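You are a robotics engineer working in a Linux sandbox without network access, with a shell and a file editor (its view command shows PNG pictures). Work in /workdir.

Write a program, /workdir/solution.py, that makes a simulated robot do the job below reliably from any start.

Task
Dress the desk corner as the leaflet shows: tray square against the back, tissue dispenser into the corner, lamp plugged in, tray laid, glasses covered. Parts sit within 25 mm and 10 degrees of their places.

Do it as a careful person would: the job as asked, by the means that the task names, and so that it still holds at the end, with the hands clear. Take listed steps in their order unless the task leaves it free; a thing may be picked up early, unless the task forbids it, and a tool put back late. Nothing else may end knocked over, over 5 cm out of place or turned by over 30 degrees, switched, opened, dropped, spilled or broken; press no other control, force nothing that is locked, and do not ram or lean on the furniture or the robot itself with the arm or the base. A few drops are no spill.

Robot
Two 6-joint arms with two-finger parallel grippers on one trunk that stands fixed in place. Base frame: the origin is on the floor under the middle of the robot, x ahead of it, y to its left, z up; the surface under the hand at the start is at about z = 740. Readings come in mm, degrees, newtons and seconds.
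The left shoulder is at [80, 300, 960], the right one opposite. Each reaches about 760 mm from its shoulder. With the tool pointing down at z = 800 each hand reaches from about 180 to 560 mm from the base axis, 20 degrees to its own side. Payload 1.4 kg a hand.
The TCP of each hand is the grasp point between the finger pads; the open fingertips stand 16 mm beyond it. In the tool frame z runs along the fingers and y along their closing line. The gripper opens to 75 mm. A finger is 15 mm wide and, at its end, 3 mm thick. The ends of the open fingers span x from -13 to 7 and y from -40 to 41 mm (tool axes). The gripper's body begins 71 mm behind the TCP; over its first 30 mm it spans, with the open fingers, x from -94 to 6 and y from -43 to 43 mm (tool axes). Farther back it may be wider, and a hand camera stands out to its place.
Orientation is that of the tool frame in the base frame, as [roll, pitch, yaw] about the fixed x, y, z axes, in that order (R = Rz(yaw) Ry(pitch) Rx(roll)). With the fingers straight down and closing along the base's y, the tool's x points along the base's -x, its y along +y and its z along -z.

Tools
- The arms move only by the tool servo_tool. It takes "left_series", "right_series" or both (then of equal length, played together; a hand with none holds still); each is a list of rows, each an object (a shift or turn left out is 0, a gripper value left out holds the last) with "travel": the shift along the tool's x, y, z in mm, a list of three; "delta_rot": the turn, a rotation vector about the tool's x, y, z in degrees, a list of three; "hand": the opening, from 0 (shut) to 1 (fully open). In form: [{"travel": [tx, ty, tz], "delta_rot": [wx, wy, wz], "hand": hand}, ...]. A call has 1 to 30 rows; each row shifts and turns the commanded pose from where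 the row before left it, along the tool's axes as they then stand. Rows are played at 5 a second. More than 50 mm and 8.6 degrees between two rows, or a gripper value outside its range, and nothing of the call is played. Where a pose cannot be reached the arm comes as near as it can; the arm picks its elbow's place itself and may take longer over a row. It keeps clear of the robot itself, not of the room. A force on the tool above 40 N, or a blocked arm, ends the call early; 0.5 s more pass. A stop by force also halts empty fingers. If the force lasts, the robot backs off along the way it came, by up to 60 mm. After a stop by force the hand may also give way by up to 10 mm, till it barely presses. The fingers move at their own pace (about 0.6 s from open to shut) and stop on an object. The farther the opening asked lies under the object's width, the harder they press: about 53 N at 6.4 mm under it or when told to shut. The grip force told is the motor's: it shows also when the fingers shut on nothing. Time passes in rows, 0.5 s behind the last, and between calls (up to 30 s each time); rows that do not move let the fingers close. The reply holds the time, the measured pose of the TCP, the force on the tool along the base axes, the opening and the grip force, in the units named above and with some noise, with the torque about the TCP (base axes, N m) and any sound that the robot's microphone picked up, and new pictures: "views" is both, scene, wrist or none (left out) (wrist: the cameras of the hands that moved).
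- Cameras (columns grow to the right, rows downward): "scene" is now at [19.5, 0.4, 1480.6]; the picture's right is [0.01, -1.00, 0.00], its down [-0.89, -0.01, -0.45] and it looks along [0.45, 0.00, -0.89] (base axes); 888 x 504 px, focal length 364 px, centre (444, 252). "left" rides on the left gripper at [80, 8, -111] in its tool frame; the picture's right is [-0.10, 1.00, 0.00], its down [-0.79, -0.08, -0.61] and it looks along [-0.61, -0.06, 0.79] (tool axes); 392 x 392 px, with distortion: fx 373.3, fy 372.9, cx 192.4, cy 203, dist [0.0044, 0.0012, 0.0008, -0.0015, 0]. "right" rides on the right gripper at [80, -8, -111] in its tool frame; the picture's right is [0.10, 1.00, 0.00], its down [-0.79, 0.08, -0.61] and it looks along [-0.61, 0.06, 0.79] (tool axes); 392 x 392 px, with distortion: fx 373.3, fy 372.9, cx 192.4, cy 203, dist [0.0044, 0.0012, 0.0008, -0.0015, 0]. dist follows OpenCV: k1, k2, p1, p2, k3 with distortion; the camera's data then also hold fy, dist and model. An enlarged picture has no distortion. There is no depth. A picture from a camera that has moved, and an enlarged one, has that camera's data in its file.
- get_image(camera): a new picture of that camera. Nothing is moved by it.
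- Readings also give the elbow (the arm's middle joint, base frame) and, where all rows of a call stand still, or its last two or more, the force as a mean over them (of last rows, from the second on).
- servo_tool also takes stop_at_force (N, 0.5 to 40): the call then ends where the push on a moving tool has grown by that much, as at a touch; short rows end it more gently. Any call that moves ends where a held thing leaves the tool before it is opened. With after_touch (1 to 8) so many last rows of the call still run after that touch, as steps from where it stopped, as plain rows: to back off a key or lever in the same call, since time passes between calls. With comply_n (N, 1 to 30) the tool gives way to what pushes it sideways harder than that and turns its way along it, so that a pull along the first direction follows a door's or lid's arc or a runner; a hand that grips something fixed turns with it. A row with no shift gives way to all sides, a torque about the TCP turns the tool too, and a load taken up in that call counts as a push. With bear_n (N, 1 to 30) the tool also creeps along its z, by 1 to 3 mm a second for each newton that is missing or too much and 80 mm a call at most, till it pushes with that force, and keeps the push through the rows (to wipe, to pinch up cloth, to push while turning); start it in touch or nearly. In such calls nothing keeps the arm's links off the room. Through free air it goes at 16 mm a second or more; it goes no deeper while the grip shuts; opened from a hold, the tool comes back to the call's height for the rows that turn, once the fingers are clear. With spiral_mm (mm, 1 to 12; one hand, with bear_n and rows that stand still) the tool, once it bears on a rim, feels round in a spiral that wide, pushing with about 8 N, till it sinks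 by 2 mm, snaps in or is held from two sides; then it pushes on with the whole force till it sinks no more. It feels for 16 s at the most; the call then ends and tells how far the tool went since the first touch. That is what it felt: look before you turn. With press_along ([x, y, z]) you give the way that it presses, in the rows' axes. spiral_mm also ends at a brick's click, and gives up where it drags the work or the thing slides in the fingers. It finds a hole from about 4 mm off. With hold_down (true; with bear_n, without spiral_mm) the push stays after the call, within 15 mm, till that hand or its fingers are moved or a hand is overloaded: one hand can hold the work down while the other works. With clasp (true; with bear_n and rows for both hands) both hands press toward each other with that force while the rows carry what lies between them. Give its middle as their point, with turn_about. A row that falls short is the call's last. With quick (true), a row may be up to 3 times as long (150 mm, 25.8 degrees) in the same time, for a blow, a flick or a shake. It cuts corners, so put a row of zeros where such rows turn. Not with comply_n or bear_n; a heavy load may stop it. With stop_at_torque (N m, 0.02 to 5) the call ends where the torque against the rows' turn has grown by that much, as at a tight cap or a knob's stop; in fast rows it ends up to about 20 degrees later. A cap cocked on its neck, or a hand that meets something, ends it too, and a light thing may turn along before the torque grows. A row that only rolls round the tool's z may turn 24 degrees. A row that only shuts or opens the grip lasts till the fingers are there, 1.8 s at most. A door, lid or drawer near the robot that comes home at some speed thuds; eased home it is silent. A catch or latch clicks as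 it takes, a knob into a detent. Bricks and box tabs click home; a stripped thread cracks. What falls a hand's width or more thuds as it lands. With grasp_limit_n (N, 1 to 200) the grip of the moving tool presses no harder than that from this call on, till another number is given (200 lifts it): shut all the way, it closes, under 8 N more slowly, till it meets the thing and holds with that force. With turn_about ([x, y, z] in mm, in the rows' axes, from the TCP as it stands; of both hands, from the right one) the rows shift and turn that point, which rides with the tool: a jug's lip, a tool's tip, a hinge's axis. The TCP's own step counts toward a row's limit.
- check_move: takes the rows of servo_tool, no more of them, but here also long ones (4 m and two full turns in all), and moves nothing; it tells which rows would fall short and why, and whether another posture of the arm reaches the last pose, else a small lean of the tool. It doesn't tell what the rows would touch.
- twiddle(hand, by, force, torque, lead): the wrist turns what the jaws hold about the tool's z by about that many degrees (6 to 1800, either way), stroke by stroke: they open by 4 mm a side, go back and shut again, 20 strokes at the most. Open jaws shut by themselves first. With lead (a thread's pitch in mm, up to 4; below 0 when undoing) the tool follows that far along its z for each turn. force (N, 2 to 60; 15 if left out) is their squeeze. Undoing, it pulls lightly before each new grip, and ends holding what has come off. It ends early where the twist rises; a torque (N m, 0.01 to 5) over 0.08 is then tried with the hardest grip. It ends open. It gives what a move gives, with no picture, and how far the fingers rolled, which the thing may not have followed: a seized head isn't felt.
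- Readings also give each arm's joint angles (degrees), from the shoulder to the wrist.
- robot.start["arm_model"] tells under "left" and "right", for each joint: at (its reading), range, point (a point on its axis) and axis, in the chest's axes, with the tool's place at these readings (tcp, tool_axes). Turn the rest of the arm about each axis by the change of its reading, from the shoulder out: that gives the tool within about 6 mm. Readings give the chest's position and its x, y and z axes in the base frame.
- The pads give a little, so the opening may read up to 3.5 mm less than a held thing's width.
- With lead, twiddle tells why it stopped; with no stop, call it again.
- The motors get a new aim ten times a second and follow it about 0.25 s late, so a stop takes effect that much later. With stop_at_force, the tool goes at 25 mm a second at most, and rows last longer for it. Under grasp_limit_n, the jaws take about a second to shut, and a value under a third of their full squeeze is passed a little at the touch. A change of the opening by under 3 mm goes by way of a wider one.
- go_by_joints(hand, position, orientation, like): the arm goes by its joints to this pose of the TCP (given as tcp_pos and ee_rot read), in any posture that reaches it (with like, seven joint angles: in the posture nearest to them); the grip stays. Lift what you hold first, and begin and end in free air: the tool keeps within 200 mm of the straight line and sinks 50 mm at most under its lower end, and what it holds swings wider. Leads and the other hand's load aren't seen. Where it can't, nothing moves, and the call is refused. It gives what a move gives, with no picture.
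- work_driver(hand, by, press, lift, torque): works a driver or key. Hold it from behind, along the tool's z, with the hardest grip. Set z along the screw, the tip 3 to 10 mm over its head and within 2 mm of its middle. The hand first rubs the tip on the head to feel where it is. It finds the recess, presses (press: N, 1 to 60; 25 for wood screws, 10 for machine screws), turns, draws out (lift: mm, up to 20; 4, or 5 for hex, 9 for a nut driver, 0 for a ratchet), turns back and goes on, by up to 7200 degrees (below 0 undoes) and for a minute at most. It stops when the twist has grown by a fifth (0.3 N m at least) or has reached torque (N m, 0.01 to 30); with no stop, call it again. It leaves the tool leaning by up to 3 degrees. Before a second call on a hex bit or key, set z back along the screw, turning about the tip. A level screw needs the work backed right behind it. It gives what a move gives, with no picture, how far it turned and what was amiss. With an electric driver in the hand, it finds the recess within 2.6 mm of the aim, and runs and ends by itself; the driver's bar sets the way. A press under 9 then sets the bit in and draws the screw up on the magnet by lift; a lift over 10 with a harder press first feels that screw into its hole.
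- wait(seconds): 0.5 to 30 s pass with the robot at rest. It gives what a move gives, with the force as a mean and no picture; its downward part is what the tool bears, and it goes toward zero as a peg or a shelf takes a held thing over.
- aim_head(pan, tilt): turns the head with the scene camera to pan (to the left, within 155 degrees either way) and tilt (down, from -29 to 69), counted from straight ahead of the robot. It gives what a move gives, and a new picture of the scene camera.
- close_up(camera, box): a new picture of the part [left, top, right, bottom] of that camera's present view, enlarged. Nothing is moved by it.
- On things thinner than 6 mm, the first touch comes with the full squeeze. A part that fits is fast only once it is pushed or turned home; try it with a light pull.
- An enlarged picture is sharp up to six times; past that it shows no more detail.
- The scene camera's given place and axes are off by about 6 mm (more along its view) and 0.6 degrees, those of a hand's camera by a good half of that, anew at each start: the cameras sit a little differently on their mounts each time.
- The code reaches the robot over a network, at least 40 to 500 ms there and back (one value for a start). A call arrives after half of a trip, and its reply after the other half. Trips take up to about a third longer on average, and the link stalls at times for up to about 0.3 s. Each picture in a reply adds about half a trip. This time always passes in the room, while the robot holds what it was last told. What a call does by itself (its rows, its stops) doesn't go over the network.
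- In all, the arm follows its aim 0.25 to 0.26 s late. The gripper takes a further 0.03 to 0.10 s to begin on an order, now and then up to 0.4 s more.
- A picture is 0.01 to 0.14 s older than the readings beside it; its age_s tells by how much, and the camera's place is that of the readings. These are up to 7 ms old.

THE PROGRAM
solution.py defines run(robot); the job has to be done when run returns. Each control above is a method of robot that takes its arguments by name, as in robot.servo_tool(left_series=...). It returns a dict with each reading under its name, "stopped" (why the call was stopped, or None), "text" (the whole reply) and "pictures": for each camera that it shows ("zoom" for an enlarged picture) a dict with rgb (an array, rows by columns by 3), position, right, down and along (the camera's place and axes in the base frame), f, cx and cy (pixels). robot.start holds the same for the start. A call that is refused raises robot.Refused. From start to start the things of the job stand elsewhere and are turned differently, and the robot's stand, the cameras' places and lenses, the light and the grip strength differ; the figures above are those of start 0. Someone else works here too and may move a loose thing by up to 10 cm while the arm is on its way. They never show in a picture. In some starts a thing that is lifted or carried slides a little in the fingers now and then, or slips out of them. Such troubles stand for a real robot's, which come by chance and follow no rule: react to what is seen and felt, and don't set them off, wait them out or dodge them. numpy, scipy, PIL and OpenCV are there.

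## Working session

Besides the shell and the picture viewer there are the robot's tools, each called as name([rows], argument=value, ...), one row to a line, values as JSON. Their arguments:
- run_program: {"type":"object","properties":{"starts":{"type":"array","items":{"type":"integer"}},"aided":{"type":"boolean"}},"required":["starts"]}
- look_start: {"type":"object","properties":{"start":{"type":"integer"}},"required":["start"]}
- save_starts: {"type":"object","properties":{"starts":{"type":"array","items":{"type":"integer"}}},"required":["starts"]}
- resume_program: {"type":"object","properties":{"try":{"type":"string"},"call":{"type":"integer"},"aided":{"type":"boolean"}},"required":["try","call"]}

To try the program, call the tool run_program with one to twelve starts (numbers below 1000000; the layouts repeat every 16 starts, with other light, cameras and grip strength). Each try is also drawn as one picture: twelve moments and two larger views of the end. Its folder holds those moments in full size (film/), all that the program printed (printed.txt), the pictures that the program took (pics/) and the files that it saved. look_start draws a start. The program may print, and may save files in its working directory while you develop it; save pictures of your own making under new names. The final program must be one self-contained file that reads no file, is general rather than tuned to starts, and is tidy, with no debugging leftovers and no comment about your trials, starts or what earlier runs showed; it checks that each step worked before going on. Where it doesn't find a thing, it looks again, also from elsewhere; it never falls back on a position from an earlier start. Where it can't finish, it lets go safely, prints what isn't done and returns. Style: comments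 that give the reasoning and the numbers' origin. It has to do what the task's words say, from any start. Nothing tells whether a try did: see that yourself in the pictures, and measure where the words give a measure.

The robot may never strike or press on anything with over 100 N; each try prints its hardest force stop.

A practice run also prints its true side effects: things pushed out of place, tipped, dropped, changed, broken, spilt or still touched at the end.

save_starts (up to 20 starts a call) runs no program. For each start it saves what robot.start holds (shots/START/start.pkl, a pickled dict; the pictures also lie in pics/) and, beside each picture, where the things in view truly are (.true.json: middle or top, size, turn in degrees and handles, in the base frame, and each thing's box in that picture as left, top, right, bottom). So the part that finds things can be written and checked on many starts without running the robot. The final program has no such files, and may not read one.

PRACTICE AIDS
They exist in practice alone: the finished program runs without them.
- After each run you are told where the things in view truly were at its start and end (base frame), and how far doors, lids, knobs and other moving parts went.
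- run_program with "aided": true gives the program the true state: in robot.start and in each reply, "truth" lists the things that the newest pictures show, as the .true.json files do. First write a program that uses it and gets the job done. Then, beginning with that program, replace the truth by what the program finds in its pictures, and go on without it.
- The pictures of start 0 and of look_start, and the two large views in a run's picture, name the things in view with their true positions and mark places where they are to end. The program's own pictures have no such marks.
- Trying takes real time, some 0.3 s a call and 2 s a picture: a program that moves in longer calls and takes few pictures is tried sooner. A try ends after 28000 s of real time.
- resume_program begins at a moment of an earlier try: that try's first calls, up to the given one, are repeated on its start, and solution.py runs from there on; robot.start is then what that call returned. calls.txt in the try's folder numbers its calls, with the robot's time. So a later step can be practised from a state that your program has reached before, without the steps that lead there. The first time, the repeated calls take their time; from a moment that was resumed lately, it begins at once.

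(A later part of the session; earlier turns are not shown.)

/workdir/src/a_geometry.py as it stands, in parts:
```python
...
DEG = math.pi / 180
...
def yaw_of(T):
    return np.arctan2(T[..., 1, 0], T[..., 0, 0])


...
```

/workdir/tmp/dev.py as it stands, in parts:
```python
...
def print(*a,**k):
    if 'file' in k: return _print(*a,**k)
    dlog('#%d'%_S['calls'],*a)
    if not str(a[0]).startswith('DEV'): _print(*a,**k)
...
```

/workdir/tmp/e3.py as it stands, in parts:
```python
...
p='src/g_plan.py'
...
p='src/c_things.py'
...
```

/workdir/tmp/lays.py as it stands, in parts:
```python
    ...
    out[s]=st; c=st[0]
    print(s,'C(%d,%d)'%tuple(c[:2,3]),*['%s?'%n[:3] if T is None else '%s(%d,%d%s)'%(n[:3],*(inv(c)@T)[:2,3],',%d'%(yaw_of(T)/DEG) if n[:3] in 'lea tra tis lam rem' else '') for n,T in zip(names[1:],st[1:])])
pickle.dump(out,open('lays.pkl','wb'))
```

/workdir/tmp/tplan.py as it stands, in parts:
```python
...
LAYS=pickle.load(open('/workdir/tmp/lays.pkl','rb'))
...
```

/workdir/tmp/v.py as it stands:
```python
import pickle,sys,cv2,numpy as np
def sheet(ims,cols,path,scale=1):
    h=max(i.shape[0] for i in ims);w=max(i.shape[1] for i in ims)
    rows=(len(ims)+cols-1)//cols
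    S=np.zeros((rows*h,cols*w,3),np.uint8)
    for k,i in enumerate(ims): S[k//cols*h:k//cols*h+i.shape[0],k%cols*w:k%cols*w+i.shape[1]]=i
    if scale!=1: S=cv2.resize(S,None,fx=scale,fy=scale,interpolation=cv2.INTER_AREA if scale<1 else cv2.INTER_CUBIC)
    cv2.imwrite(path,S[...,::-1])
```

```bash
cd /workdir; cat src/g_plan.py
```

```text
# ---------------------------------------------------------------------------
# Planning
# ---------------------------------------------------------------------------
LIFT = 35.0  # a load is raised this far straight up, which clears the tray's rim


def polar(side, T):
    """A pose as the arm finds it natural: azimuth, radius, height, and the hand's turn, lean and cant."""
    x, y, z = T[:3, 3] - (60, 300 * SIDES[side], 0)
    azimuth, cant = math.atan2(y, x), math.asin(T[2, 1])
    ahead, _, up = (turn(0, -cant) @ turn(2, -heading_of(T)) @ T)[:3, 2]
    return np.array([azimuth, math.hypot(x, y), z, wrap(heading_of(T) - azimuth), math.atan2(ahead, -up), cant])


def from_polar(side, c):
    azimuth, radius, z, turned, lean, cant = np.moveaxis(c, -1, 0)
    return hand_pose(60 + radius * np.cos(azimuth), 300 * SIDES[side] + radius * np.sin(azimuth), z,
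                     azimuth + turned, lean, cant)


def shortfall(value, wanted, scale):
    """A cost that grows with the square of what a value lacks."""
    return (np.maximum(wanted - value, 0) / scale) ** 2


def plan_route(arm, goal, solids):
    """Postures along a smooth arch from here to the goal: clear of everything, yet no higher than needed."""
    def margins(curves):
        q, slack = arm.postures(from_polar(arm.side, curves))
        return q, slack, arm.clearance(q.reshape(-1, 6), arm.width, solids, True).reshape(slack.shape)

    ends = np.array([polar(arm.side, arm.T), polar(arm.side, goal)])
    t, k = np.linspace(0, 1, 41), np.arange(8)
    bezier = np.array([math.comb(7, i) for i in k]) * t[:, None] ** k * (1 - t[:, None]) ** (7 - k)
    _, slack, gap = margins(ends)
    if slack[1] < -6 * DEG or gap[1] < -4:
        raise Trouble(f"the {arm.side} arm can't get there")
    # Near its ends a route may be as tight as they are.
    least_gap = np.minimum(14, np.minimum(gap[0] + 60 * t, gap[1] + 60 * (1 - t)) - 2)
    least_slack = min(slack.min() - 0.5 * DEG, 2 * DEG)
    unit_step = np.array([0.2 * DEG, 1, 1, 0.3 * DEG, 0.3 * DEG, 0.15 * DEG])

    def lacks(slack, gap, spare=0):
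        return np.maximum(np.concatenate([least_gap - gap, (least_slack - slack) / DEG], -1) + spare, 0)

    def judge(controls):
        curves = bezier @ controls
        q, slack, gap = margins(curves)
        steps = np.abs(np.diff(q, axis=1)).max(-1)
        faults = lacks(slack, gap).sum(1) + np.maximum(steps - 25 * DEG, 0).sum(1) / DEG
        cost = shortfall(gap, 30, 5).mean(1) + shortfall(slack, 8 * DEG, 3 * DEG).mean(1) + steps.sum(1)
        if arm.held:  # a load is best kept low and upright
            cost += curves[..., 2].mean(1) / 25 + np.abs(curves[..., 4:] - ends[1, 4:]).sum(2).mean(1) / (8 * DEG)
        return cost + 100 * (faults > 0) + faults, faults

    def mends(control):
        """Gauss-Newton steps, from bold to timid, that bend an arch away from where it is too tight."""
        lack = lacks(*margins(bezier @ control + np.vstack([0 * unit_step, np.diag(unit_step)])[:, None])[1:], 2)
        J = (np.tile(bezier[:, 1:-1], (2, 1))[..., None] * (lack[1:] - lack[0]).T[:, None]).reshape(-1, 36)
        return [-np.linalg.solve(J.T @ J + damping * np.eye(36), J.T @ lack[0]).reshape(6, 6) * unit_step
                for damping in (0.01, 0.1, 1)]

    controls = []
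    for rise, back, lean in np.vstack([grid((0, 45, 100, 190), (-40, 0, 70, 150), [0]),
                                       grid((100, 190), (0, 70), [0.3])]):
        inner = ends + (0, -back, 0, 0, lean, 0)
        inner[:, 2] = ends[:, 2].max() + rise
        controls.append([ends[0], *np.repeat(inner, 3, 0), ends[1]])
    controls, random = np.array(controls), np.random.default_rng(0)
    for attempt in range(60):  # the best arches are bent till one is clear, and with a load a bit longer
        cost, faults = judge(controls)
        order = cost.argsort()
        if faults[order[0]] == 0 and attempt >= (6 if arm.held else 0):
            return arm.postures(from_polar(arm.side, bezier @ controls[order[0]]), 2)[0]
        controls = controls[order[np.arange(24) % 3]]
        bends = np.cumsum(random.normal(size=(21, 6, 6)), 1) * 35 * random.random((21, 1, 1)) ** 2 * unit_step
        bends[::2] = bends[::2, ::-1]
        bends[:9] = np.stack([mends(control) for control in controls[:3]], 1).reshape(9, 6, 6)
        controls[3:, 1:-1] += bends
        controls[:, :, 2] = np.maximum(controls[:, :, 2], ends[:, 2].min())
    raise Trouble(f"no clear way for the {arm.side} arm")


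def plan_approach(arm, T, point, solids):
    """A pose from which the open hand can go straight to T, and in which its camera shows the point."""
    behind = unit(np.cross(UP, T[:3, 1]))  # the way lies between the fingers, so they stay astride the thing
    slant, length = grid(np.arange(-20, 71, 10) * DEG, (30, 45, 70, 100)).T[..., None]
    offsets = length * (np.cos(slant) * UP + np.sin(slant) * behind)
    poses = shift(*np.moveaxis(offsets[:, None] * np.array([0.25, 0.5, 0.75, 1])[:, None], -1, 0)) @ T
    q, slack = arm.postures(poses)
    gap = arm.clearance(q.reshape(-1, 6), arm.width, solids).reshape(slack.shape)
    _, down, ahead = apply(inv(poses[:, -1] @ arm.mount), point).T
    cost = (shortfall(gap, 25, 6).max(1) + shortfall(slack, 6 * DEG, 2 * DEG).max(1) + shortfall(offsets[:, 2], 80, 25)
            + shortfall(np.arctan2(down, ahead), -13 * DEG, 4 * DEG))  # the picture ends 28 degrees above its middle
    return poses[cost.argmin(), -1]


def grasp_costs(arm, thing, grasps, places, solids, step=15 * DEG):
    """What each grasp costs at each place, infinite if it can't be done, and the turn of a round thing for it."""
    turns = np.arange(0, 2 * math.pi, step) if thing.period == 0 else np.zeros(1)
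    poses = (places[:, None] @ turn(2, turns))[:, :, None] @ np.array([grasp.T for grasp in grasps])
    in_reach, costs = joints_for(arm.side, poses)[1] > -35 * DEG, np.full(poses.shape[:3], np.inf)
    openings = np.array([max(grasp.opening, grasp.size) for grasp in grasps])
    for opening in np.unique(openings):
        chosen = in_reach & (openings == opening)
        if chosen.any():
            q, slack = arm.postures(poses[chosen])
            if thing.lifted:
                slack = np.minimum(slack, joints_for(arm.side, shift(0, 0, LIFT) @ tool_at(arm.side, q))[1])
            gap = arm.clearance(q, opening, solids)
            cost = shortfall(gap, 22, 7) + shortfall(slack, 14 * DEG, 6 * DEG) + 0.3 * q[:, 5] ** 2
            costs[chosen] = np.where((gap > 0) & (slack > -2 * DEG), cost, np.inf)
    return costs.min(1) + [grasp.penalty + 2 * arm.mishaps[grasp] for grasp in grasps], turns[costs.argmin(1)]


def stopovers(desk, thing, keep_out):
    """Poses in which the thing can stand free and in the scene camera's sight, and a cost for each."""
    places = desk.places(45, 55)
    places = places[(places[:, 0] > 230) & (norm((places - thing.T[:3, 3])[:, :2]) < 600)]
    places[:, 2] = desk.floor(places)
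    yaws = np.arange(0, thing.period or 0.1, 30 * DEG) + yaw_of(thing.T)
    poses = standing(*places.T[..., None], yaws).reshape(-1, 4, 4)
    skins = apply(poses, thing.skin)
    gap = gaps(desk.solids(thing) + keep_out, skins, 0)
    hidden = np.any([hull.hides(desk.scene_pose[:3, 3], skins[:, ::4].reshape(-1, 3)) for hull in desk.hulls(thing)], 0)
    free = (gap > 18) & (hidden.reshape(len(poses), -1).mean(1) < 0.15)
    for home in thing.homes:  # nothing is to come to its place before its turn
        free &= norm((poses - home)[:, :2, 3]) > 45
    for place in desk.uneven:
        free &= norm((poses - place)[:, :2, 3]) > 100
    cost = shortfall(gap, FAR, 15) + norm((poses - thing.T)[:, :2, 3]) / 300 + (poses[:, 2, 3] > DESK_Z)
    return poses[free], cost[free]


class Move:
    """One arm takes a thing with a grasp and sets it down; the turns are those of a round thing."""

    def __init__(self, cost, arm, thing, grasp, take_turn, place, final):
        self.cost, self.arm, self.thing, self.grasp = cost, arm, thing, grasp
        self.take_turn, self.place, self.final = take_turn, place, final


def plan_move(desk, arms, thing, goals, keep_out=()):
    """The first move of the cheapest way to a goal, or aside if there are no goals; None if there is no way.

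    Where no grasp suits both ends, the thing is set down on the way and taken anew, by either hand.
    """
    hop, solids, ends, moves = 5.0, desk.solids(thing), {}, []  # hop: the cost of setting it down once more
    for arm in arms:
        costs, turns = ends[arm] = grasp_costs(arm, thing, thing.grasps, np.array([thing.T] + goals), solids)
        if goals:
            costs[1:, [not grasp.final for grasp in thing.grasps]] = np.inf
            k, g = np.unravel_index((costs[0] + costs[1:]).argmin(), costs[1:].shape)
            moves.append(Move(costs[0, g] + costs[k + 1, g], arm, thing, thing.grasps[g], turns[0, g],
                              goals[k] @ turn(2, turns[k + 1, g]), True))
    if min([move.cost for move in moves], default=np.inf) > hop + 2:
        places, extra = stopovers(desk, thing, list(keep_out))
        tables = {}
        for arm in arms:
            costs = ends[arm][0]
            rankings = [costs[0], costs[1:].min(0, initial=np.inf), [grasp.penalty for grasp in thing.grasps]]
            useful = np.unique([np.argsort(ranking)[:5] for ranking in rankings])
            tables[arm] = useful, *grasp_costs(arm, thing, [thing.grasps[g] for g in useful], places, solids, 30 * DEG)
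        onward = np.zeros(len(places))  # what it costs to get on from each stopover, by one move or by two
        if goals:
            once = np.min([(costs + ends[arm][0][1:, useful].min(0)).min(1)
                           for arm, (useful, costs, _) in tables.items()], 0) + hop
            twice = np.min([(costs + (costs + (extra + once)[:, None]).min(0)).min(1)
                            for _, costs, _ in tables.values()], 0) + hop
            onward = np.minimum(once, twice)
        for arm, (useful, costs, turns) in tables.items():
            total = ends[arm][0][0, useful] + costs + (extra + onward)[:, None]
            k, g = np.unravel_index(total.argmin(), total.shape)
            moves.append(Move(total[k, g], arm, thing, thing.grasps[useful[g]], ends[arm][1][0, useful[g]],
                              places[k] @ turn(2, turns[k, g]), False))
    return min((move for move in moves if move.cost < np.inf), key=lambda move: move.cost, default=None)


def plan_slide(desk):
    """Poses along which the tray can slide home, turning close by the back board, and what is in its way."""
    tray, corner = desk.tray, desk.corner.T
    start = inv(corner) @ tray.T
    (x, y), yaw = start[:2, 3], yaw_of(start)
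    rim = rounded(133.5, 164, 24, 9, ANY, 15)[:, :3]
    beside = [t for t in desk.known(tray, desk.corner) if desk.floor(t.T[None, :3, 3])[0] == DESK_Z and t.T[2, 3] < 760]
    t, ways = np.linspace(0, 1, 31), []
    for turned in [a for a in (wrap(-yaw, math.pi) + k * math.pi for k in (-1, 0, 1)) if abs(a) < 115 * DEG]:
        for swerve in (0, -20, 20, -45, 45, -75, 75):
            yaws = yaw + turned * np.clip((t - 0.1) / 0.7, 0, 1)
            ys = np.interp(t, (0, 0.1, 0.35, 0.6, 0.85), (y, y, y / 2 + swerve, y / 2 + swerve, 0))
            # It keeps 15 mm from the board while it turns, as it slews a little in the grip.
            limit = -apply(turn(2, yaws), rim)[..., 0].max(1) - np.interp(t, (0, 0.1, 0.85, 1), (0, 15, 15, 0))
            xs = np.minimum(np.interp(t, (0.1, 0.85), (x, -133.5)), limit)
            xs[0] = x
            poses = corner @ standing(xs, ys, 0, yaws)
            rims = apply(poses, rim)
            found = {thing: gaps(thing.solids_at(thing.T), rims, 0) for thing in beside}
            blockers = [thing for thing, gap in found.items() if gap.min() < min(10, gap[0] - 2)]
            cost = (10 * len(blockers) + sum(shortfall(gap.min(), 25, 10) for thing, gap in found.items()
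                                             if thing not in blockers)
                    + 3 * (desk.dispenser in blockers) + abs(swerve) / 30 + abs(turned))
            ways.append((cost, poses, blockers))
    return min(ways, key=lambda way: way[0])[1:]
```

```bash
cd /workdir; cat src/h_task.py
```

```text
# ---------------------------------------------------------------------------
# The job
# ---------------------------------------------------------------------------
class Step:
    """A place on the leaflet, in the corner's frame, and the things that can fill it."""

    def __init__(self, name, things, corner, x, y, z, on=None):
        self.name, self.things, self.home, self.on = name, things, corner.T @ shift(x, y, z), on
        self.rounds, self.tries, self.accepted = 0, 0, False  # rounds: moves of any kind; tries: those into the place
        for thing in things:
            thing.homes.append(self.home)

    def goal(self):
        under = self.on and self.on.filled_by(1)
        return shift(*(under.T - self.on.home)[:2, 3]) @ self.home if under else self.home

    def filled_by(self, share):
        """The thing that sits here within this share of the task's 25 mm and 10 degrees."""
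        for thing in self.things:
            if thing.T is not None:
                off = inv(self.goal()) @ thing.T
                turned = abs(wrap(yaw_of(off), thing.period)) if thing.period else 0
                if norm(off[:3, 3]) < share * thing.allowance and max(turned, tilt_of(off)) < share * 10 * DEG:
                    return thing
        return None

    def done(self):
        """Well inside the limits is wanted; once it was, or after three tries, inside them will do."""
        self.accepted = self.filled_by(0.85 if self.accepted or self.tries >= 3 else 0.4) is not None
        return self.accepted


class Job:
    def __init__(self, robot):
        self.robot, self.desk = robot, Desk(robot)
        self.arms, self.steps, self.finished, self.hunts = [Arm(robot, side) for side in SIDES], [], False, 0

    def list_steps(self):
        """The leaflet's steps in its order; the places were measured on its plan of the desk."""
        desk, corner, floor = self.desk, self.desk.corner, Tray.FLOOR
        sides = (("left", 105), ("right", -105))
        glasses = [Step(f"the {side} tumbler", desk.tumblers, corner, -180, y, floor) for side, y in sides]
        self.steps = [Step("the tray", [desk.tray], corner, -133.5, 0, 0),
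                      Step("the tissue dispenser", [desk.dispenser], corner, -114, 336, 0),
                      Step("the lamp", [desk.lamp], corner, -23.5, 0, 53.5),
                      *[Step(f"the {side} bottle", desk.bottles, corner, -64, y, floor) for side, y in sides],
                      Step("the remote", [desk.remote], corner, -149, 0, floor), *glasses,
                      *[Step(f"the {side} cover", desk.covers, corner, -180, y, floor + Cover.SEAT, glass)
                        for (side, y), glass in zip(sides, glasses)]]

    # -- getting about ------------------------------------------------------
    def go(self, arm, T):
        self.park(*[other for other in self.arms if other is not arm])
        arm.follow(plan_route(arm, T, self.desk.solids(arm.held)), STEADY if arm.held else BRISK)

    def park(self, *arms):
        for arm in arms:
            if not arm.is_parked:
                goal = tool_at(arm.side, arm.parked) @ arm.error(arm.parked)
                arm.follow(plan_route(arm, goal, self.desk.solids(arm.held)), BRISK)
                arm.reset_aim(arm.parked)

    def look(self, arm, wanted=None):
        """Glance with the hand camera; unless a board hides it, the wanted thing has to be where expected."""
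        view, sightings = self.desk.glance(arm)
        if wanted in sightings and sightings[wanted].gone:
            raise Trouble(f"the {wanted.name} is not where it was")
        return view

    def vantages(self, arm, radii, turns, cants):
        """Poses high over the desk, from which the hand camera looks down."""
        choices = grid(range(-60, 61, 20), radii, (950, 1010), turns, (-15, 0, 15, 30), cants)
        poses = from_polar(arm.side, choices * (DEG, 1, 1, DEG, DEG, DEG))
        poses = poses[joints_for(arm.side, poses)[1] > 0]
        q, slack = arm.postures(poses)
        return poses[(slack > 4 * DEG) & (arm.clearance(q, OPEN, self.desk.solids()) > 30)]

    def shown_from(self, arm, poses, points):
        """For each pose, how well the hand camera would show each point between and above the fingers."""
        shown, hulls = [], self.desk.hulls()
        for camera in poses @ arm.mount:
            right, down, ahead = apply(inv(camera), points).T
            seen = (np.abs(right) < 0.42 * ahead) & (down > -0.45 * ahead) & (down < 0.02 * ahead)
            for hull in hulls:
                seen[seen] = ~hull.hides(camera[:3, 3], points[seen], -3)
            shown.append(seen * np.minimum(400 / np.maximum(ahead, 1), 1) ** 2)  # beyond 400 mm things get small
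        return np.array(shown)

    def get_bearings(self, arm):
        """Learn the arm's errors from three far-apart views of what the scene camera has found."""
        poses = self.vantages(arm, (250, 330, 410), (-50, 0, 50), [0])
        marks = np.vstack([apply(thing.T, thing.skin[::3]) for thing in self.desk.known(self.desk.leaflet)])
        merit, q = np.sqrt(self.shown_from(arm, poses, marks).sum(1)), arm.postures(poses)[0]
        for _ in range(3):
            k = merit.argmax()
            self.go(arm, poses[k])
            self.desk.seek_missing(self.look(arm), 3)
            merit *= np.minimum(norm(q - q[k]) / (70 * DEG), 1)

    def hunt(self):
        """Look for lost things with the hand cameras, first where the scene camera can't see."""
        desk = self.desk
        places = desk.places(25, 20) + 15 * UP
        places = places[norm(np.c_[places[:, 0] - 60, np.abs(places[:, 1]) - 300]) < 700]  # the arms' reach
        worth = np.where(np.any([hull.hides(desk.scene_pose[:3, 3], places) for hull in desk.hulls()], 0), 1, 0.03)
        # Only a hand that is turned or canted brings its camera far enough to see down behind the boards.
        poses = [self.vantages(arm, (300, 400, 470, 530), (-100, -60, 0, 60, 100), (-25, 0, 25)) for arm in self.arms]
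        shown = np.vstack([self.shown_from(arm, own, places) for arm, own in zip(self.arms, poses)])
        options = [(arm, T) for arm, own in zip(self.arms, poses) for T in own]
        for _ in range(14):
            if all(thing.T is not None for thing in desk.loose):
                return
            k = (shown @ worth * [1 if arm.is_parked else 1.5 for arm, _ in options]).argmax()
            arm, T = options[k]
            self.go(arm, T)
            desk.seek_missing(self.look(arm), 5)
            worth *= 1 - 0.9 * shown[k]

    # -- taking and leaving -------------------------------------------------
    def take(self, arm, thing, grasp, turned=0.0):
        in_thing, arm.grasp = turn(2, turned) @ grasp.T, grasp
        arm.grip(grasp.opening)
        T = thing.T @ in_thing
        self.go(arm, plan_approach(arm, T, apply(T, PINCH), self.desk.solids(thing)))
        self.look(arm, thing)
        # A second look from close by, with the fingers not yet round it.
        T = thing.T @ in_thing
        arm.reach(between(arm.T, T, 3)[1])
        self.look(arm, thing)
        T = thing.T @ in_thing
        arm.reach(T, 8)
        arm.settle(T)
        miss = twist_of(inv(arm.T) @ T)
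        if norm(miss[:3]) > 5:
            raise Trouble(f"the fingers met something on the way to the {thing.name}")
        arm.grip(0 if grasp.opening > grasp.size else OPEN, thing.squeeze)
        print("DEV took", thing.name, arm.width, miss[:3])
        if not grasp.fits(arm.width):
            raise Trouble(f"the {thing.name} was not caught")
        # The pads centre it and square it; what is left of the miss lies in their plane.
        thing.T = thing.T @ turn(2, turned)
        arm.held, arm.hold = thing, twist(miss * (1, 0, 1, 0, 1, 0)) @ inv(grasp.T)

    def leave(self, arm, T):
        """Let go of the load, which rests in the pose T, and draw back."""
        thing, grasp = arm.held, arm.grasp
        arm.relax()
        arm.held, thing.T, thing.doubt = None, T, 3
        arm.grip(grasp.opening)
        arm.reach(plan_approach(arm, arm.T, apply(arm.T, PINCH), self.desk.solids(thing)), 10)
        self.look(arm)

    def stand(self, arm, height):
        self.leave(arm, standing(*arm.held.T[:2, 3], height, yaw_of(arm.held.T)))

    def lower(self, arm, place, height):
        """From this height over the place, bring the load down till it rests there."""
        above = shift(0, 0, height) @ place
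        arm.carry(above)
        arm.settle(above @ inv(arm.hold))
        arm.carry(place, 3)
        arm.carry(place, push=-1.5 * UP)
        print("DEV put", arm.held.name, twist_of(inv(place) @ arm.held.T) * (1, 1, 1, 57, 57, 57))
        return arm.held.T[2, 3] - place[2, 3] < 5

    def set_down(self, arm, place):
        self.go(arm, shift(0, 0, LIFT) @ place @ inv(arm.hold))
        self.look(arm)
        if not self.lower(arm, place, 7):
            self.desk.uneven.append(place)
            raise Trouble(f"something lies under the {arm.held.name}")

    def transfer(self, move, step=None):
        arm, thing, desk = move.arm, move.thing, self.desk
        print("DEV move", arm.side, thing.name, round(move.cost, 1), move.place[:3, 3], move.final, thing.grasps.index(move.grasp))
        self.take(arm, thing, move.grasp, move.take_turn)
        arm.carry(shift(0, 0, LIFT) @ thing.T, 8)
        self.look(arm)
        if move.final:
            step.tries += 1
        if move.final and thing is desk.lamp:
            return self.plug_in(arm, step.goal())
        if move.final and step.on:
            return self.cover(arm, move.place, step)
        if move.final and thing is desk.dispenser:
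            # It comes down clear of both boards and is then slid against them.
            into_corner = desk.corner.T[:3, :3] @ (1, 1, 0)
            self.set_down(arm, shift(*-14 * into_corner) @ move.place)
            arm.carry(move.place, 3, 0.7 * into_corner)
            arm.carry(move.place, push=2.5 * into_corner - UP)
        else:
            self.set_down(arm, move.place)
        self.stand(arm, move.place[2, 3])

    def plug_in(self, arm, home):
        """Line the pins up by sight, let them find their holes under a light push, then press them home."""
        def at(depth):
            return home @ shift(depth - Lamp.PINS)

        def depth():
            return apply(inv(at(0)) @ arm.held.T, Lamp.TIPS)[0] - Lamp.TIPS[0]

        def press(force, goal):
            arm.carry(at(goal), 1.5, force * home[:3, 0] + Lamp.weight * UP, Lamp.TIPS)
            print("DEV tips", apply(inv(at(0)) @ arm.held.T, Lamp.TIPS) - Lamp.TIPS, force, _terr(arm.held))

        def entered():
            """The pins go in by 7 mm or so before they meet the contacts."""
            for force in (2.5, 5, 8):
                press(force, max(depth(), 0))
            return depth() > 4.5

        self.go(arm, at(-45) @ inv(arm.hold))
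        self.look(arm)
        for _ in range(3):
            for gap in (14, 5):
                arm.carry(at(-gap))
                self.look(arm)
            arm.settle(at(-3) @ inv(arm.hold), 0.5)
            self.look(arm)
            press(0, 0)
            if entered():
                break
            # The tips bear on the face.  A spiral, wider upward where the sight is less sure, finds the holes.
            press(3, depth())
            t = np.linspace(0, 1, 60)
            offsets = shift(0, 4 * t * np.sin(7 * math.pi * t), 6 * t * np.cos(7 * math.pi * t))
            arm.follow(arm.postures(at(depth()) @ offsets @ inv(arm.hold), 2)[0], 2)
            if entered():
                break
        else:
            raise Trouble("the lamp's pins did not find their holes")
        # The contacts give way at about 16 N; much over 20 N bends the soft wrist till the servo gives up.
        for force in (12, 15, 17, 19, 21, 23):
            if not self.attempt(press, force, min(depth() + 1, Lamp.PINS)) or "snap" in arm.told:
                break
        if "snap" not in arm.told:
            raise Trouble("the lamp did not snap in")
        press(0, depth())
        self.leave(arm, home)

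    def cover(self, arm, place, step):
        """The cover has 2.5 mm of play on the glass, so it is lined up by sight from just above."""
        def seat():
            return shift(*(step.goal() - place)[:3, 3]) @ place

        self.go(arm, shift(0, 0, LIFT) @ seat() @ inv(arm.hold))
        self.look(arm)
        for _ in range(3):
            arm.carry(shift(0, 0, 24) @ seat())
            self.look(arm)
            arm.settle(shift(0, 0, 22) @ seat() @ inv(arm.hold))
            self.look(arm)
            if self.lower(arm, seat(), 20):
                return self.stand(arm, place[2, 3])
        raise Trouble("the cover does not go over the glass")

    def boxes_in(self, solids, thing):
        """Whether these solids would touch the thing, or leave no good grasp of it."""
        gap = gaps(solids, apply(thing.T[None], thing.skin), 0)[0]
        if not 10 < gap < FAR:
            return gap < FAR
        now, then = [min(grasp_costs(arm, thing, thing.grasps, thing.T[None], self.desk.solids(thing) + more)[0].min()
                         for arm in self.arms) for more in ([], solids)]
        return then > now + 4

    def move_aside(self, thing, keep_out=()):
        wanted = [solid for step in self.steps[1:] if thing not in step.things
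                  for solid in step.things[0].solids_at(step.home)]
        move = plan_move(self.desk, self.arms, thing, [], [*keep_out, *wanted])
        if move is None:
            raise Trouble(f"the {thing.name} is in the way and can't be moved")
        self.transfer(move)

    def slide_tray(self, step):
        desk, tray = self.desk, self.desk.tray
        way, blockers = plan_slide(desk)
        if blockers:
            return self.move_aside(blockers[0], [Tray.bulk.at(T) for T in way])
        options = []
        for arm in self.arms:
            costs = grasp_costs(arm, tray, tray.grasps, way, desk.solids(tray))[0]
            for grasp, cost in zip(tray.grasps, costs.T):
                count = np.r_[cost, np.inf].argmax()  # how far along the way this grasp can follow
                if count > 3:
                    from_front = apply(inv(desk.corner.T) @ way[-1] @ grasp.T, PINCH)[0] < -240
                    merit = count + (4 + 2 * from_front) * (count == len(way)) - cost[0] - cost[:count].mean()
                    options.append((merit, arm, grasp, count))
        if not options:
            raise Trouble("no rim of the tray can be reached")
        _, arm, grasp, count = max(options, key=lambda option: option[0])
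        print("DEV slide", arm.side, count, tray.grasps.index(grasp), grasp.T[:3, 3])
        self.take(arm, tray, grasp)
        moved = np.cumsum(np.r_[0, norm(np.diff(apply(way, tray.skin), axis=0)).max(1)])[:count]
        for leg in np.unique(moved // 50):  # after each 50 mm, see how it has slewed in the grip
            place = way[:count][moved // 50 == leg][-1]
            arm.carry(place, 8, Tray.DRAG * unit((place - tray.T)[:3, 3]), np.zeros(3))
            self.look(arm)
            print("DEV tray", (tray.T - place)[:2, 3], twist_of(inv(arm.T) @ tray.T @ inv(arm.hold))[2:] * (1, 57, 57, 57), _terr(tray))
        if count == len(way):
            step.tries += 1
            arm.carry(way[-1], push=4.5 * desk.corner.T[:3, 0], point=np.zeros(3))  # the board squares it
            print("DEV tray", (tray.T - place)[:2, 3], _terr(tray))
        self.stand(arm, DESK_Z)

    # -- the whole ------------------------------------------------------------
    def work_on(self, step):
        desk = self.desk
        placed = [other.filled_by(0.85) for other in self.steps if other is not step]
        things = [thing for thing in step.things if thing not in placed]
        if all(thing.T is None for thing in things):
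            raise Trouble(f"{step.name} can't be found")
        if things[0] is desk.tray:
            return self.slide_tray(step)
        goal = step.goal()
        for other in desk.known(desk.corner, desk.leaflet, desk.tray, *placed):
            if other not in things and self.boxes_in(things[0].solids_at(goal), other):
                return self.move_aside(other)
        goals = [goal, goal @ turn(2, math.pi)] if things[0].period == math.pi else [goal]
        moves = [plan_move(desk, self.arms, thing, goals) for thing in things if thing.T is not None]
        move = min(filter(None, moves), key=lambda move: move.cost, default=None)
        if move is None:
            raise Trouble(f"no way was found to bring {step.name}")
        self.transfer(move, step)

    def put_away(self, arm):
        """Stand the load at the nearest free place that the grasp allows."""
        thing = arm.held
        if not thing.lifted:
            return self.stand(arm, DESK_Z)
        if thing is self.desk.lamp and norm((thing.T - thing.homes[0])[:3, 3]) < 30:  # its pins may be in the socket
            arm.carry(thing.homes[0] @ shift(-30))
            if norm((thing.T - thing.homes[0])[:3, 3]) < 8:
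                return self.leave(arm, thing.homes[0])
        arm.carry(shift(0, 0, 20) @ thing.T)
        places, costs = stopovers(self.desk, thing, [])
        more, turns = grasp_costs(arm, thing, [arm.grasp], places, self.desk.solids(thing), 30 * DEG)
        k = (costs + more[:, 0]).argmin()
        self.set_down(arm, places[k] @ turn(2, turns[k, 0]))
        self.stand(arm, places[k, 2, 3])

    def let_down(self, arm):
        """The last resort: straight down till the load bears on something; there it is given up."""
        thing, arm.held = arm.held, None
        drop, thing.T = thing.T[2, 3] - DESK_Z, None
        arm.reach(shift(0, 0, -drop) @ arm.T, GENTLE, stop_at_force=8)

    def draw_back(self, arm):
        if not arm.is_parked:
            arm.relax()
            arm.grip(arm.grasp.opening if arm.grasp else OPEN)
            arm.reach(plan_approach(arm, arm.T, apply(arm.T, PINCH), self.desk.solids()), 10)

    def attempt(self, action, *arguments):
        """Returns whether the action went through."""
        try:
            action(*arguments)
            return True
        except (Trouble, self.robot.Refused) as trouble:
            print(trouble)
            return False

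    def recover(self):
        """Empty the hands and draw them back from whatever they were at."""
        for arm in self.arms:
            clear = False
            arm.mishaps[arm.grasp] += not arm.is_parked
            for way_out in (self.put_away, self.put_away, self.let_down):
                if arm.held and not arm.grasp.fits(arm.width):
                    arm.held.T, arm.held = None, None
                if arm.held:
                    clear = self.attempt(way_out, arm) and way_out == self.put_away
            if not clear:
                self.attempt(self.draw_back, arm)

    def prepare(self):
        for arm in self.arms:  # the hands start over a desk of which nothing is known, so they rise before they swing
            arm.follow(np.linspace(arm.q, np.r_[arm.q[0], arm.parked[1:]], 12), BRISK)
            arm.reset_aim(arm.parked)
            arm.calibrate_mount()
        self.desk.find_corner()
        self.list_steps()

    def next_move(self):
        """Look over the desk and make one move toward the first step that isn't done."""
        self.park(*self.arms)
        self.desk.survey()
        step = next((step for step in self.steps if not step.done()), None)
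        self.finished = step is None or step.rounds >= 10
        if not self.finished:
            step.rounds += 1
            if self.hunts < 5 and any(thing.T is None for thing in self.desk.loose):  # lest a load is set on it
                self.hunts += 1
                self.hunt()
            self.work_on(step)

    def work(self):
        for arm in self.arms:
            if not self.attempt(self.get_bearings, arm):
                self.recover()
        troubles = 0
        while not self.finished and troubles < 20:
            if not self.attempt(self.next_move):
                troubles += 1
                self.recover()


def run(robot):
    job = Job(robot)
    if not job.attempt(job.prepare):
        print("Not done: the whole job")
        return
    job.work()
    left = [step.name for step in job.steps if not step.done()]
    print("Not done: " + ", ".join(left) if left else "The desk corner is dressed.")
```

```bash
cd /workdir; cat tmp/dev.py; cat tmp/build.py; cat tmp/ed.py; cat tmp/tplan.py
```

```text
# ---- dev harness
import pickle as _pk, time as _tm, os as _os, traceback as _tb
np.set_printoptions(linewidth=200,suppress=True,precision=1)
_NAMES={'tray':'guest tray','tissue dispenser':'tissue dispenser','bottle':'mini water bottle','lamp':'plug-in lamp','cover':'glass cover','remote':'television handset','tumbler':'small tumbler'}
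_S={'n':0,'truth':[], 'calls':0}
_LOG=open('dev.txt','w')
def dlog(*a): print(*a,file=_LOG,flush=True)
_print=print
def print(*a,**k):
    if 'file' in k: return _print(*a,**k)
    dlog('#%d'%_S['calls'],*a)
    if not str(a[0]).startswith('DEV'): _print(*a,**k)
class _Spy:
    def __init__(s,r): s._r=r; s.start=r.start; s.Refused=r.Refused
    def __getattr__(s,name):
        f=getattr(s._r,name)
        def g(**k):
            _S['calls']+=1
            r=f(**k)
            if r.get('truth'): _S['truth']=r['truth']
            _S['reply']=r
            odd=[l for l in r.get('text','').splitlines() if not l.startswith(('left_','right_','chest','head','time','taken','left joints allow','right joints allow','truth'))]
            if (odd and name!='close_up') or r.get('stopped'): dlog('#%d'%_S['calls'],'REPLY',name,'|'.join(odd)[:300])
            return r
        return g
def _terr(t):
    tr=[x for x in _S['truth'] if x['name']==_NAMES.get(t.name)]
    if not tr or t.T is None: return ''
    mid=apply(t.T,(1.6 if t.name=='lamp' else 0,0,(t.skin[:,2].max())/2))
    x=min(tr,key=lambda x:norm(np.array(x['centre'])-mid))
    s='(%.0f,%.0f,%.0f'%tuple(mid-x['centre'])
    if t.period: s+=',%.0fd'%(wrap(yaw_of(t.T)-(x['yaw']+(0 if t.name.startswith('tis') else 90))*DEG,t.period)/DEG)
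    return s+(' tilt%d'%x['tilt'] if x.get('tilt') else '')+')'
def _draw(v,desk,things,k=1):
    im=cv2.resize(v.rgb,None,fx=k,fy=k,interpolation=cv2.INTER_CUBIC)
    for t in things:
        if t.T is None: continue
        for u in (v.project(t.guess(t.T,1,desk.hulls(t)).edges_in(v)[:,:3])+.5)*k-.5: cv2.circle(im,(int(u[0]*16),int(u[1]*16)),16,(255,0,0),-1,cv2.LINE_AA,4)
    return im
def _state(desk): return [(t.name,None if t.T is None else t.T.copy(),t.doubt) for t in [desk.corner,desk.leaflet]+desk.loose]
def _armstate(arm,desk): return dict({k:getattr(arm,k) for k in('side','errors','covariance','hold','q','mount','reading','width','aim','load')},held=desk.loose.index(arm.held) if arm.held else None,grasp=arm.held.grasps.index(arm.grasp) if arm.held else None)
_g=Desk.glance
def _glance(self,arm,*a,**k):
    n=_S['n']=_S['n']+1; before=_state(self); ab=_armstate(arm,self); T0=arm.T; self.last_hand=None
    view,S=_g(self,arm,*a,**k); h=self.last_hand; d=twist_of(inv(T0)@arm.T)
    _pk.dump(dict(pic=_S['reply'].get('pictures',{}).get(arm.side),reply={k:v for k,v in _S['reply'].items() if k not in('pictures','truth')},state=before,after=_state(self),arm=ab,truth=_S['truth'],wood=dict(self.wood)),open('g%03d.pkl'%n,'wb'))
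    cv2.imwrite('g%03d.jpg'%n,_draw(view,self,self.known(),1.5)[...,::-1])
    dlog('#%d'%_S['calls'],'g%03d'%n,arm.side[0],arm.T[:3,3].round(),'d',d[:3],d[3:]/DEG,'n%d sh%.2f u%.1f'%(h.seen,h.share,norm(h.u)) if h else '',*['%s%s:%.1f/%.1f/%.1f%s'%('*' if t is arm.held else '',t.name[:3],s.colour,s.guess.share,s.visible,_terr(t) if s.stays else 'X'+_terr(t)) for t,s in S.items() if s.visible>.3 or s.guess.seen>12 or t is arm.held])
    return view,S
Desk.glance=_glance
_snd=Arm.send
_MOV=[]
def _send(self,poses,*a,**k):
    q0,c0=self.q,joints_for(self.side,self.aim)[0]
    try: return _snd(self,poses,*a,**k)
    finally: _MOV.append(dict(n=_S['calls'],side=self.side,q0=q0,c0=c0,c=joints_for(self.side,poses)[0],q=self.q,held=self.held and self.held.name,k=k))
Arm.send=_send
_s=Desk.survey
def _survey(self,*a,**k):
    n=_S['n']=_S['n']+1; before=_state(self); tr=[]; oc=self.robot.close_up
    def cu(**k):
        r=oc(**k); tr.extend(r.get('truth') or []); return r
    self.robot.__dict__['close_up']=cu
    try: view=_s(self,*a,**k)
    finally: del self.robot.__dict__['close_up']
    _S['truth']=tr
    _pk.dump(dict(rgb=view.rgb,f=view.f,centre=view.centre,T=view.T,state=before,after=_state(self),truth=tr,wood=dict(self.wood)),open('s%03d.pkl'%n,'wb'))
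    cv2.imwrite('s%03d.jpg'%n,_draw(view,self,self.known())[100:850,100:1676,::-1])
    dlog('#%d'%_S['calls'],'s%03d'%n,*['%s%s'%(t.name[:3],'MISSING' if t.T is None else _terr(t) or '-') for t in self.loose])
    return view
Desk.survey=_survey
if 'run' in globals():
    _run=run
    def run(robot):
        t=_tm.process_time()
        try: _run(_Spy(robot))
        except Exception: print(_tb.format_exc()[-1500:])
        _pk.dump(_MOV,open('mov.pkl','wb')); print('calls',_S['calls'],'cpu %.0f'%(_tm.process_time()-t))
import sys,glob
src=''.join(open(f).read() for f in sorted(glob.glob('/workdir/src/[a-z]_*.py')))
for extra in sys.argv[1:]: src+='\n'+open(extra).read()
open('/workdir/solution.py','w').write(src)
compile(src,'solution.py','exec')
def sub(path,*pairs):
    s=open(path).read()
    for a,b in zip(pairs[::2],pairs[1::2]):
        assert s.count(a)==1,(path,s.count(a),a[:70]); s=s.replace(a,b)
    open(path,'w').write(s)
def cut(path,start,end,new):
    s=open(path).read(); assert s.count(start)==1,(path,s.count(start),start); i=s.index(start); j=s.index(end,i+len(start)) if end else len(s)
    open(path,'w').write(s[:i]+new+s[j:])
from off import *
LAYS=pickle.load(open('/workdir/tmp/lays.pkl','rb'))
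def mv(a,T): a.reading=T; a.q=joints_for(a.side,T)[0]
def layout(s):
    d=Desk(None); d.scene_pose=shift(19,0,1480)
    for t,T in zip([d.corner,d.leaflet]+d.loose,LAYS[s] if isinstance(s,int) else s): t.T=T.copy()
    j=Job.__new__(Job); j.desk=d; j.arms=[mkarm(x) for x in SIDES]
    for a in j.arms: a.mount=twist([80.5,8*SIDES[a.side],-110.6,*((-.4967,-.5476,1.6016) if a.side=='left' else (-.5337,-.4841,1.4154))]); mv(a,tool_at(a.side,a.parked))
    j.list_steps(); return j
def sim(s):
    j=layout(s); d=j.desk; out=[]
    def transfer(move,step=None):
        a,t,g=move.arm,move.thing,move.grasp
        a.width=g.opening; mv(a,tool_at(a.side,a.parked)); T=t.T@turn(2,move.take_turn)@g.T; H=plan_approach(a,T,apply(T,PINCH),d.solids(t)); note=''
        try:
            plan_route(a,H,d.solids()); mv(a,tool_at(a.side,a.postures(shift(0,0,LIFT)@T,2)[0])); a.held,a.hold,a.width=t,inv(g.T),g.size
            P=shift(-75)@move.place if move.final and t is d.lamp else shift(-14,-14,LIFT)@move.place if move.final and t is d.dispenser else shift(0,0,LIFT+15*(t in d.covers))@move.place
            q=plan_route(a,P@g.T,d.solids(t)); note='^%d'%((tool_at(a.side,q)@a.hold)[:,2,3].max()-740)
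        except Trouble as e: note='!!'+str(e)
        a.held=None; t.T=move.place
        out.append('%s%s:%s g%d c%.0f%s'%(a.side[0].upper(),'' if move.final else '(%d,%d)'%tuple(move.place[:2,3]),t.name[:3],t.grasps.index(g),move.cost,note))
    j.transfer=transfer
    class Done(Exception): pass
    def take(arm,tray,grasp):
        way,_=plan_slide(d); c=grasp_costs(arm,tray,[grasp],way,d.solids(tray))[0][:,0]; n=np.r_[c,np.inf].argmax(); tray.T=way[n-1]; out.append('%s:tray%s n%d c%.0f'%(arm.side[0].upper(),grasp.T[:2,3].round(),n,c[:n].max())); raise Done
    j.take=take
    t0=time.time()
    while True:
        step=next((x for x in j.steps if not x.done() and x.tries<6),None)
        if step is None: break
        step.tries+=1
        try: j.work_on(step)
        except Done: pass
        except Trouble as e: out.append('!!'+str(e)); step.tries=9
    _p(s,'%.0fs'%(time.time()-t0),' | '.join(out))
_p=print
if __name__=='__main__':
    import off; off.print=lambda *a:None
    for s in map(int,sys.argv[1:]): sim(s)
```

```bash
cd /workdir/tmp; cat off.py | head -40; cat > q.py <<'E'
from tplan import *
import matplotlib
E
python3 -c "import matplotlib" ; cat > q.py <<'E'
from tplan import *
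names='cor lea tra dis bo1 bo2 lam co1 co2 rem tu1 tu2'.split()
im=np.full((760,1500,3),255,np.uint8)
def px(p): return (int(750-p[1]*0.9),int(740-p[0]*0.8))
cols=dict(cor=(0,0,0),lea=(150,150,150),tra=(0,0,255),dis=(0,160,0),bo1=(255,0,0),bo2=(255,0,0),lam=(0,200,200),co1=(200,0,200),co2=(200,0,200),rem=(0,100,255),tu1=(200,200,0),tu2=(200,200,0))
for s in range(16):
    L=LAYS[s]
    print(s,' '.join('%s(%d,%d%s)'%(n,T[0,3],T[1,3],',%d'%(yaw_of(T)/DEG) if n in('tra','dis','lam','rem') else '') for n,T in zip(names,L)))
    for n,T in zip(names,L):
        cv2.circle(im,px(T[:2,3]),5,cols[n],-1); cv2.putText(im,'%s%d'%(n[0],s),px(T[:2,3]+(5,-5)),0,0.35,cols[n])
for y in(300,-300):
    for r in(500,600): cv2.ellipse(im,px((80,y)),(int(r*.9),int(r*.8)),0,180,360,(200,200,200))
cv2.imwrite('a.png',im)
E
python3 q.py
```

```text
import sys,pickle,time,glob;sys.path.insert(0,'/workdir/tmp')
from v import *
exec(''.join(open(f).read() for f in sorted(glob.glob('/workdir/src/[a-z]_*.py'))))
np.set_printoptions(linewidth=200,suppress=True,precision=1)
def rundir(r): return glob.glob('/workdir/runs/%03d_*'%r)[0] if isinstance(r,int) else '/workdir/runs/'+r
class FakeRobot:
    def __init__(s,pic=None): s.pic=pic
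    def get_image(s,camera): return {'pictures':{camera:s.pic}}
def mkdesk(state,wood={}):
    d=Desk(None)
    for t,(n,T,doubt) in zip([d.corner,d.leaflet]+d.loose,state): t.T,t.doubt=T,doubt
    d.wood=dict(wood); return d
def mkarm(side,robot=None):
    class R: start={side+'_tcp_pos':[300,300*SIDES[side],1030],side+'_ee_rot':[180,0,180],side+'_grip_width':75}
    a=Arm(R,side); a.robot=robot; return a
def load_g(r,n,key='state'):
    G=pickle.load(open(rundir(r)+'/g%03d.pkl'%n,'rb')); d=mkdesk(G[key],G['wood']); a=mkarm(G['arm']['side'],FakeRobot(G['pic']))
    a.__dict__.update(G['arm'])
    def send(*x,**k):
        if 'reply' in G: a.read(G['reply'])
        return {'pictures':{a.side:G['pic']}}
    a.send=send
    if a.held is not None: a.held=d.loose[a.held]; a.grasp=a.held.grasps[a.grasp] if a.grasp<len(a.held.grasps) else a.held.grasps[0]
    return d,a,G
def load_s(r,n,key='state'):
    G=pickle.load(open(rundir(r)+'/s%03d.pkl'%n,'rb')); d=mkdesk(G[key],G['wood']); T=G['T']
    v=View(dict(rgb=G['rgb'],f=G['f'],cx=G['centre'][0]+.5,cy=G['centre'][1]+.5,position=T[:3,3],right=T[:3,0],down=T[:3,1],along=T[:3,2])); v.wood=G['wood']['scene']; d.scene_pose=T
    return d,v,G
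def draw(v,desk,things,k=1,samples=False):
    im=cv2.resize(v.rgb,None,fx=k,fy=k,interpolation=cv2.INTER_CUBIC)
    for t in things:
        if t.T is None: continue
        for u in (v.project(t.guess(t.T,1,desk.hulls(t)).edges_in(v)[:,:3])+.5)*k-.5: cv2.circle(im,(int(u[0]*16),int(u[1]*16)),16,(255,0,0),-1,cv2.LINE_AA,4)
        if samples:
            for u,s in zip((v.project(apply(facing(v,t,t.T[None])[0],t.samples[:,:3]))+.5)*k-.5,t.samples): cv2.circle(im,(int(u[0]*16),int(u[1]*16)),24,(0,255,0) if s[4]>0 else (0,0,255),-1,cv2.LINE_AA,4)
    return im
0 cor(510,-9) lea(686,-338) tra(344,-30,172) dis(357,266,159) bo1(517,-370) bo2(403,-492) lam(287,450,-30) co1(225,-277) co2(234,-374) rem(337,576,176) tu1(394,-308) tu2(257,-481)
1 cor(510,89) lea(731,-298) tra(329,81,167) dis(328,353,173) bo1(456,-213) bo2(546,-167) lam(319,589,-30) co1(263,-204) co2(346,-338) rem(489,543,-170) tu1(484,-359) tu2(358,-207)
2 cor(609,-62) lea(758,-429) tra(473,-86,0) dis(413,232,176) bo1(504,-334) bo2(526,-413) lam(419,352,-2) co1(339,-358) co2(319,-482) rem(420,512,31) tu1(415,-459) tu2(604,-337)
3 cor(559,-12) lea(729,-414) tra(390,-11,174) dis(358,293,149) bo1(503,-352) bo2(420,-247) lam(276,451,-15) co1(279,-264) co2(289,-395) rem(419,490,40) tu1(383,-410) tu2(376,-494)
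4 cor(509,188) lea(691,-193) tra(368,159,2) dis(273,505,172) bo1(307,-188) bo2(502,-203) lam(347,693,1) co1(240,-73) co2(208,-190) rem(573,388,-75) tu1(408,-126) tu2(508,-62)
5 cor(560,-11) lea(722,-420) tra(391,-52,86) dis(414,239,167) bo1(425,-258) bo2(535,-367) lam(351,394,23) co1(304,-270) co2(261,-390) rem(490,544,-27) tu1(353,-366) tu2(538,-464)
6 cor(660,-60) lea(827,-455) tra(490,-58,166) dis(500,225,169) bo1(622,-414) bo2(532,-463) lam(382,421,-10) co1(510,-544) co2(394,-377) rem(521,469,-142) tu1(525,-297) tu2(514,-386)
7 cor(610,-10) lea(783,-404) tra(460,-4,3) dis(410,265,174) bo1(421,-263) bo2(450,-479) lam(335,450,0) co1(314,-436) co2(319,-305) rem(456,549,13) tu1(464,-402) tu2(572,-278)
8 cor(558,36) lea(757,-339) tra(400,26,172) dis(362,345,-3) bo1(538,-242) bo2(488,-324) lam(238,489,0) co1(397,-424) co2(379,-332) rem(409,526,154) tu1(368,-205) tu2(546,-433)
9 cor(510,89) lea(692,-255) tra(328,57,97) dis(312,349,38) bo1(407,-149) bo2(283,-262) lam(241,578,-19) co1(300,-172) co2(210,-306) rem(431,547,-167) tu1(365,-261) tu2(256,-396)
10 cor(559,36) lea(740,-371) tra(409,50,176) dis(366,327,172) bo1(484,-290) bo2(380,-429) lam(336,492,38) co1(356,-251) co2(255,-205) rem(550,539,178) tu1(517,-422) tu2(293,-434)
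11 cor(510,-9) lea(675,-429) tra(327,-9,172) dis(383,288,150) bo1(451,-437) bo2(581,-150) lam(217,463,-25) co1(222,-265) co2(258,-374) rem(464,493,166) tu1(349,-280) tu2(354,-446)
12 cor(559,-12) lea(736,-396) tra(412,-9,174) dis(393,270,169) bo1(441,-437) bo2(488,-289) lam(267,419,31) co1(366,-249) co2(369,-341) rem(508,487,44) tu1(474,-364) tu2(279,-459)
13 cor(510,89) lea(693,-259) tra(327,68,175) dis(368,365,168) bo1(392,-256) bo2(426,-165) lam(353,612,0) co1(252,-172) co2(225,-263) rem(577,601,-79) tu1(291,-352) tu2(485,-248)
14 cor(510,-60) lea(670,-389) tra(347,-18,173) dis(381,260,5) bo1(397,-464) bo2(495,-465) lam(201,417,-16) co1(338,-352) co2(237,-294) rem(462,454,-70) tu1(429,-273) tu2(275,-543)
15 cor(610,-10) lea(828,-375) tra(440,0,0) dis(428,278,4) bo1(448,-408) bo2(541,-280) lam(328,452,-1) co1(351,-252) co2(321,-334) rem(512,483,-19) tu1(404,-518) tu2(442,-266)Traceback (most recent call last):
  File "<string>", line 1, in <module>
    import matplotlib
ModuleNotFoundError: No module named 'matplotlib'
```

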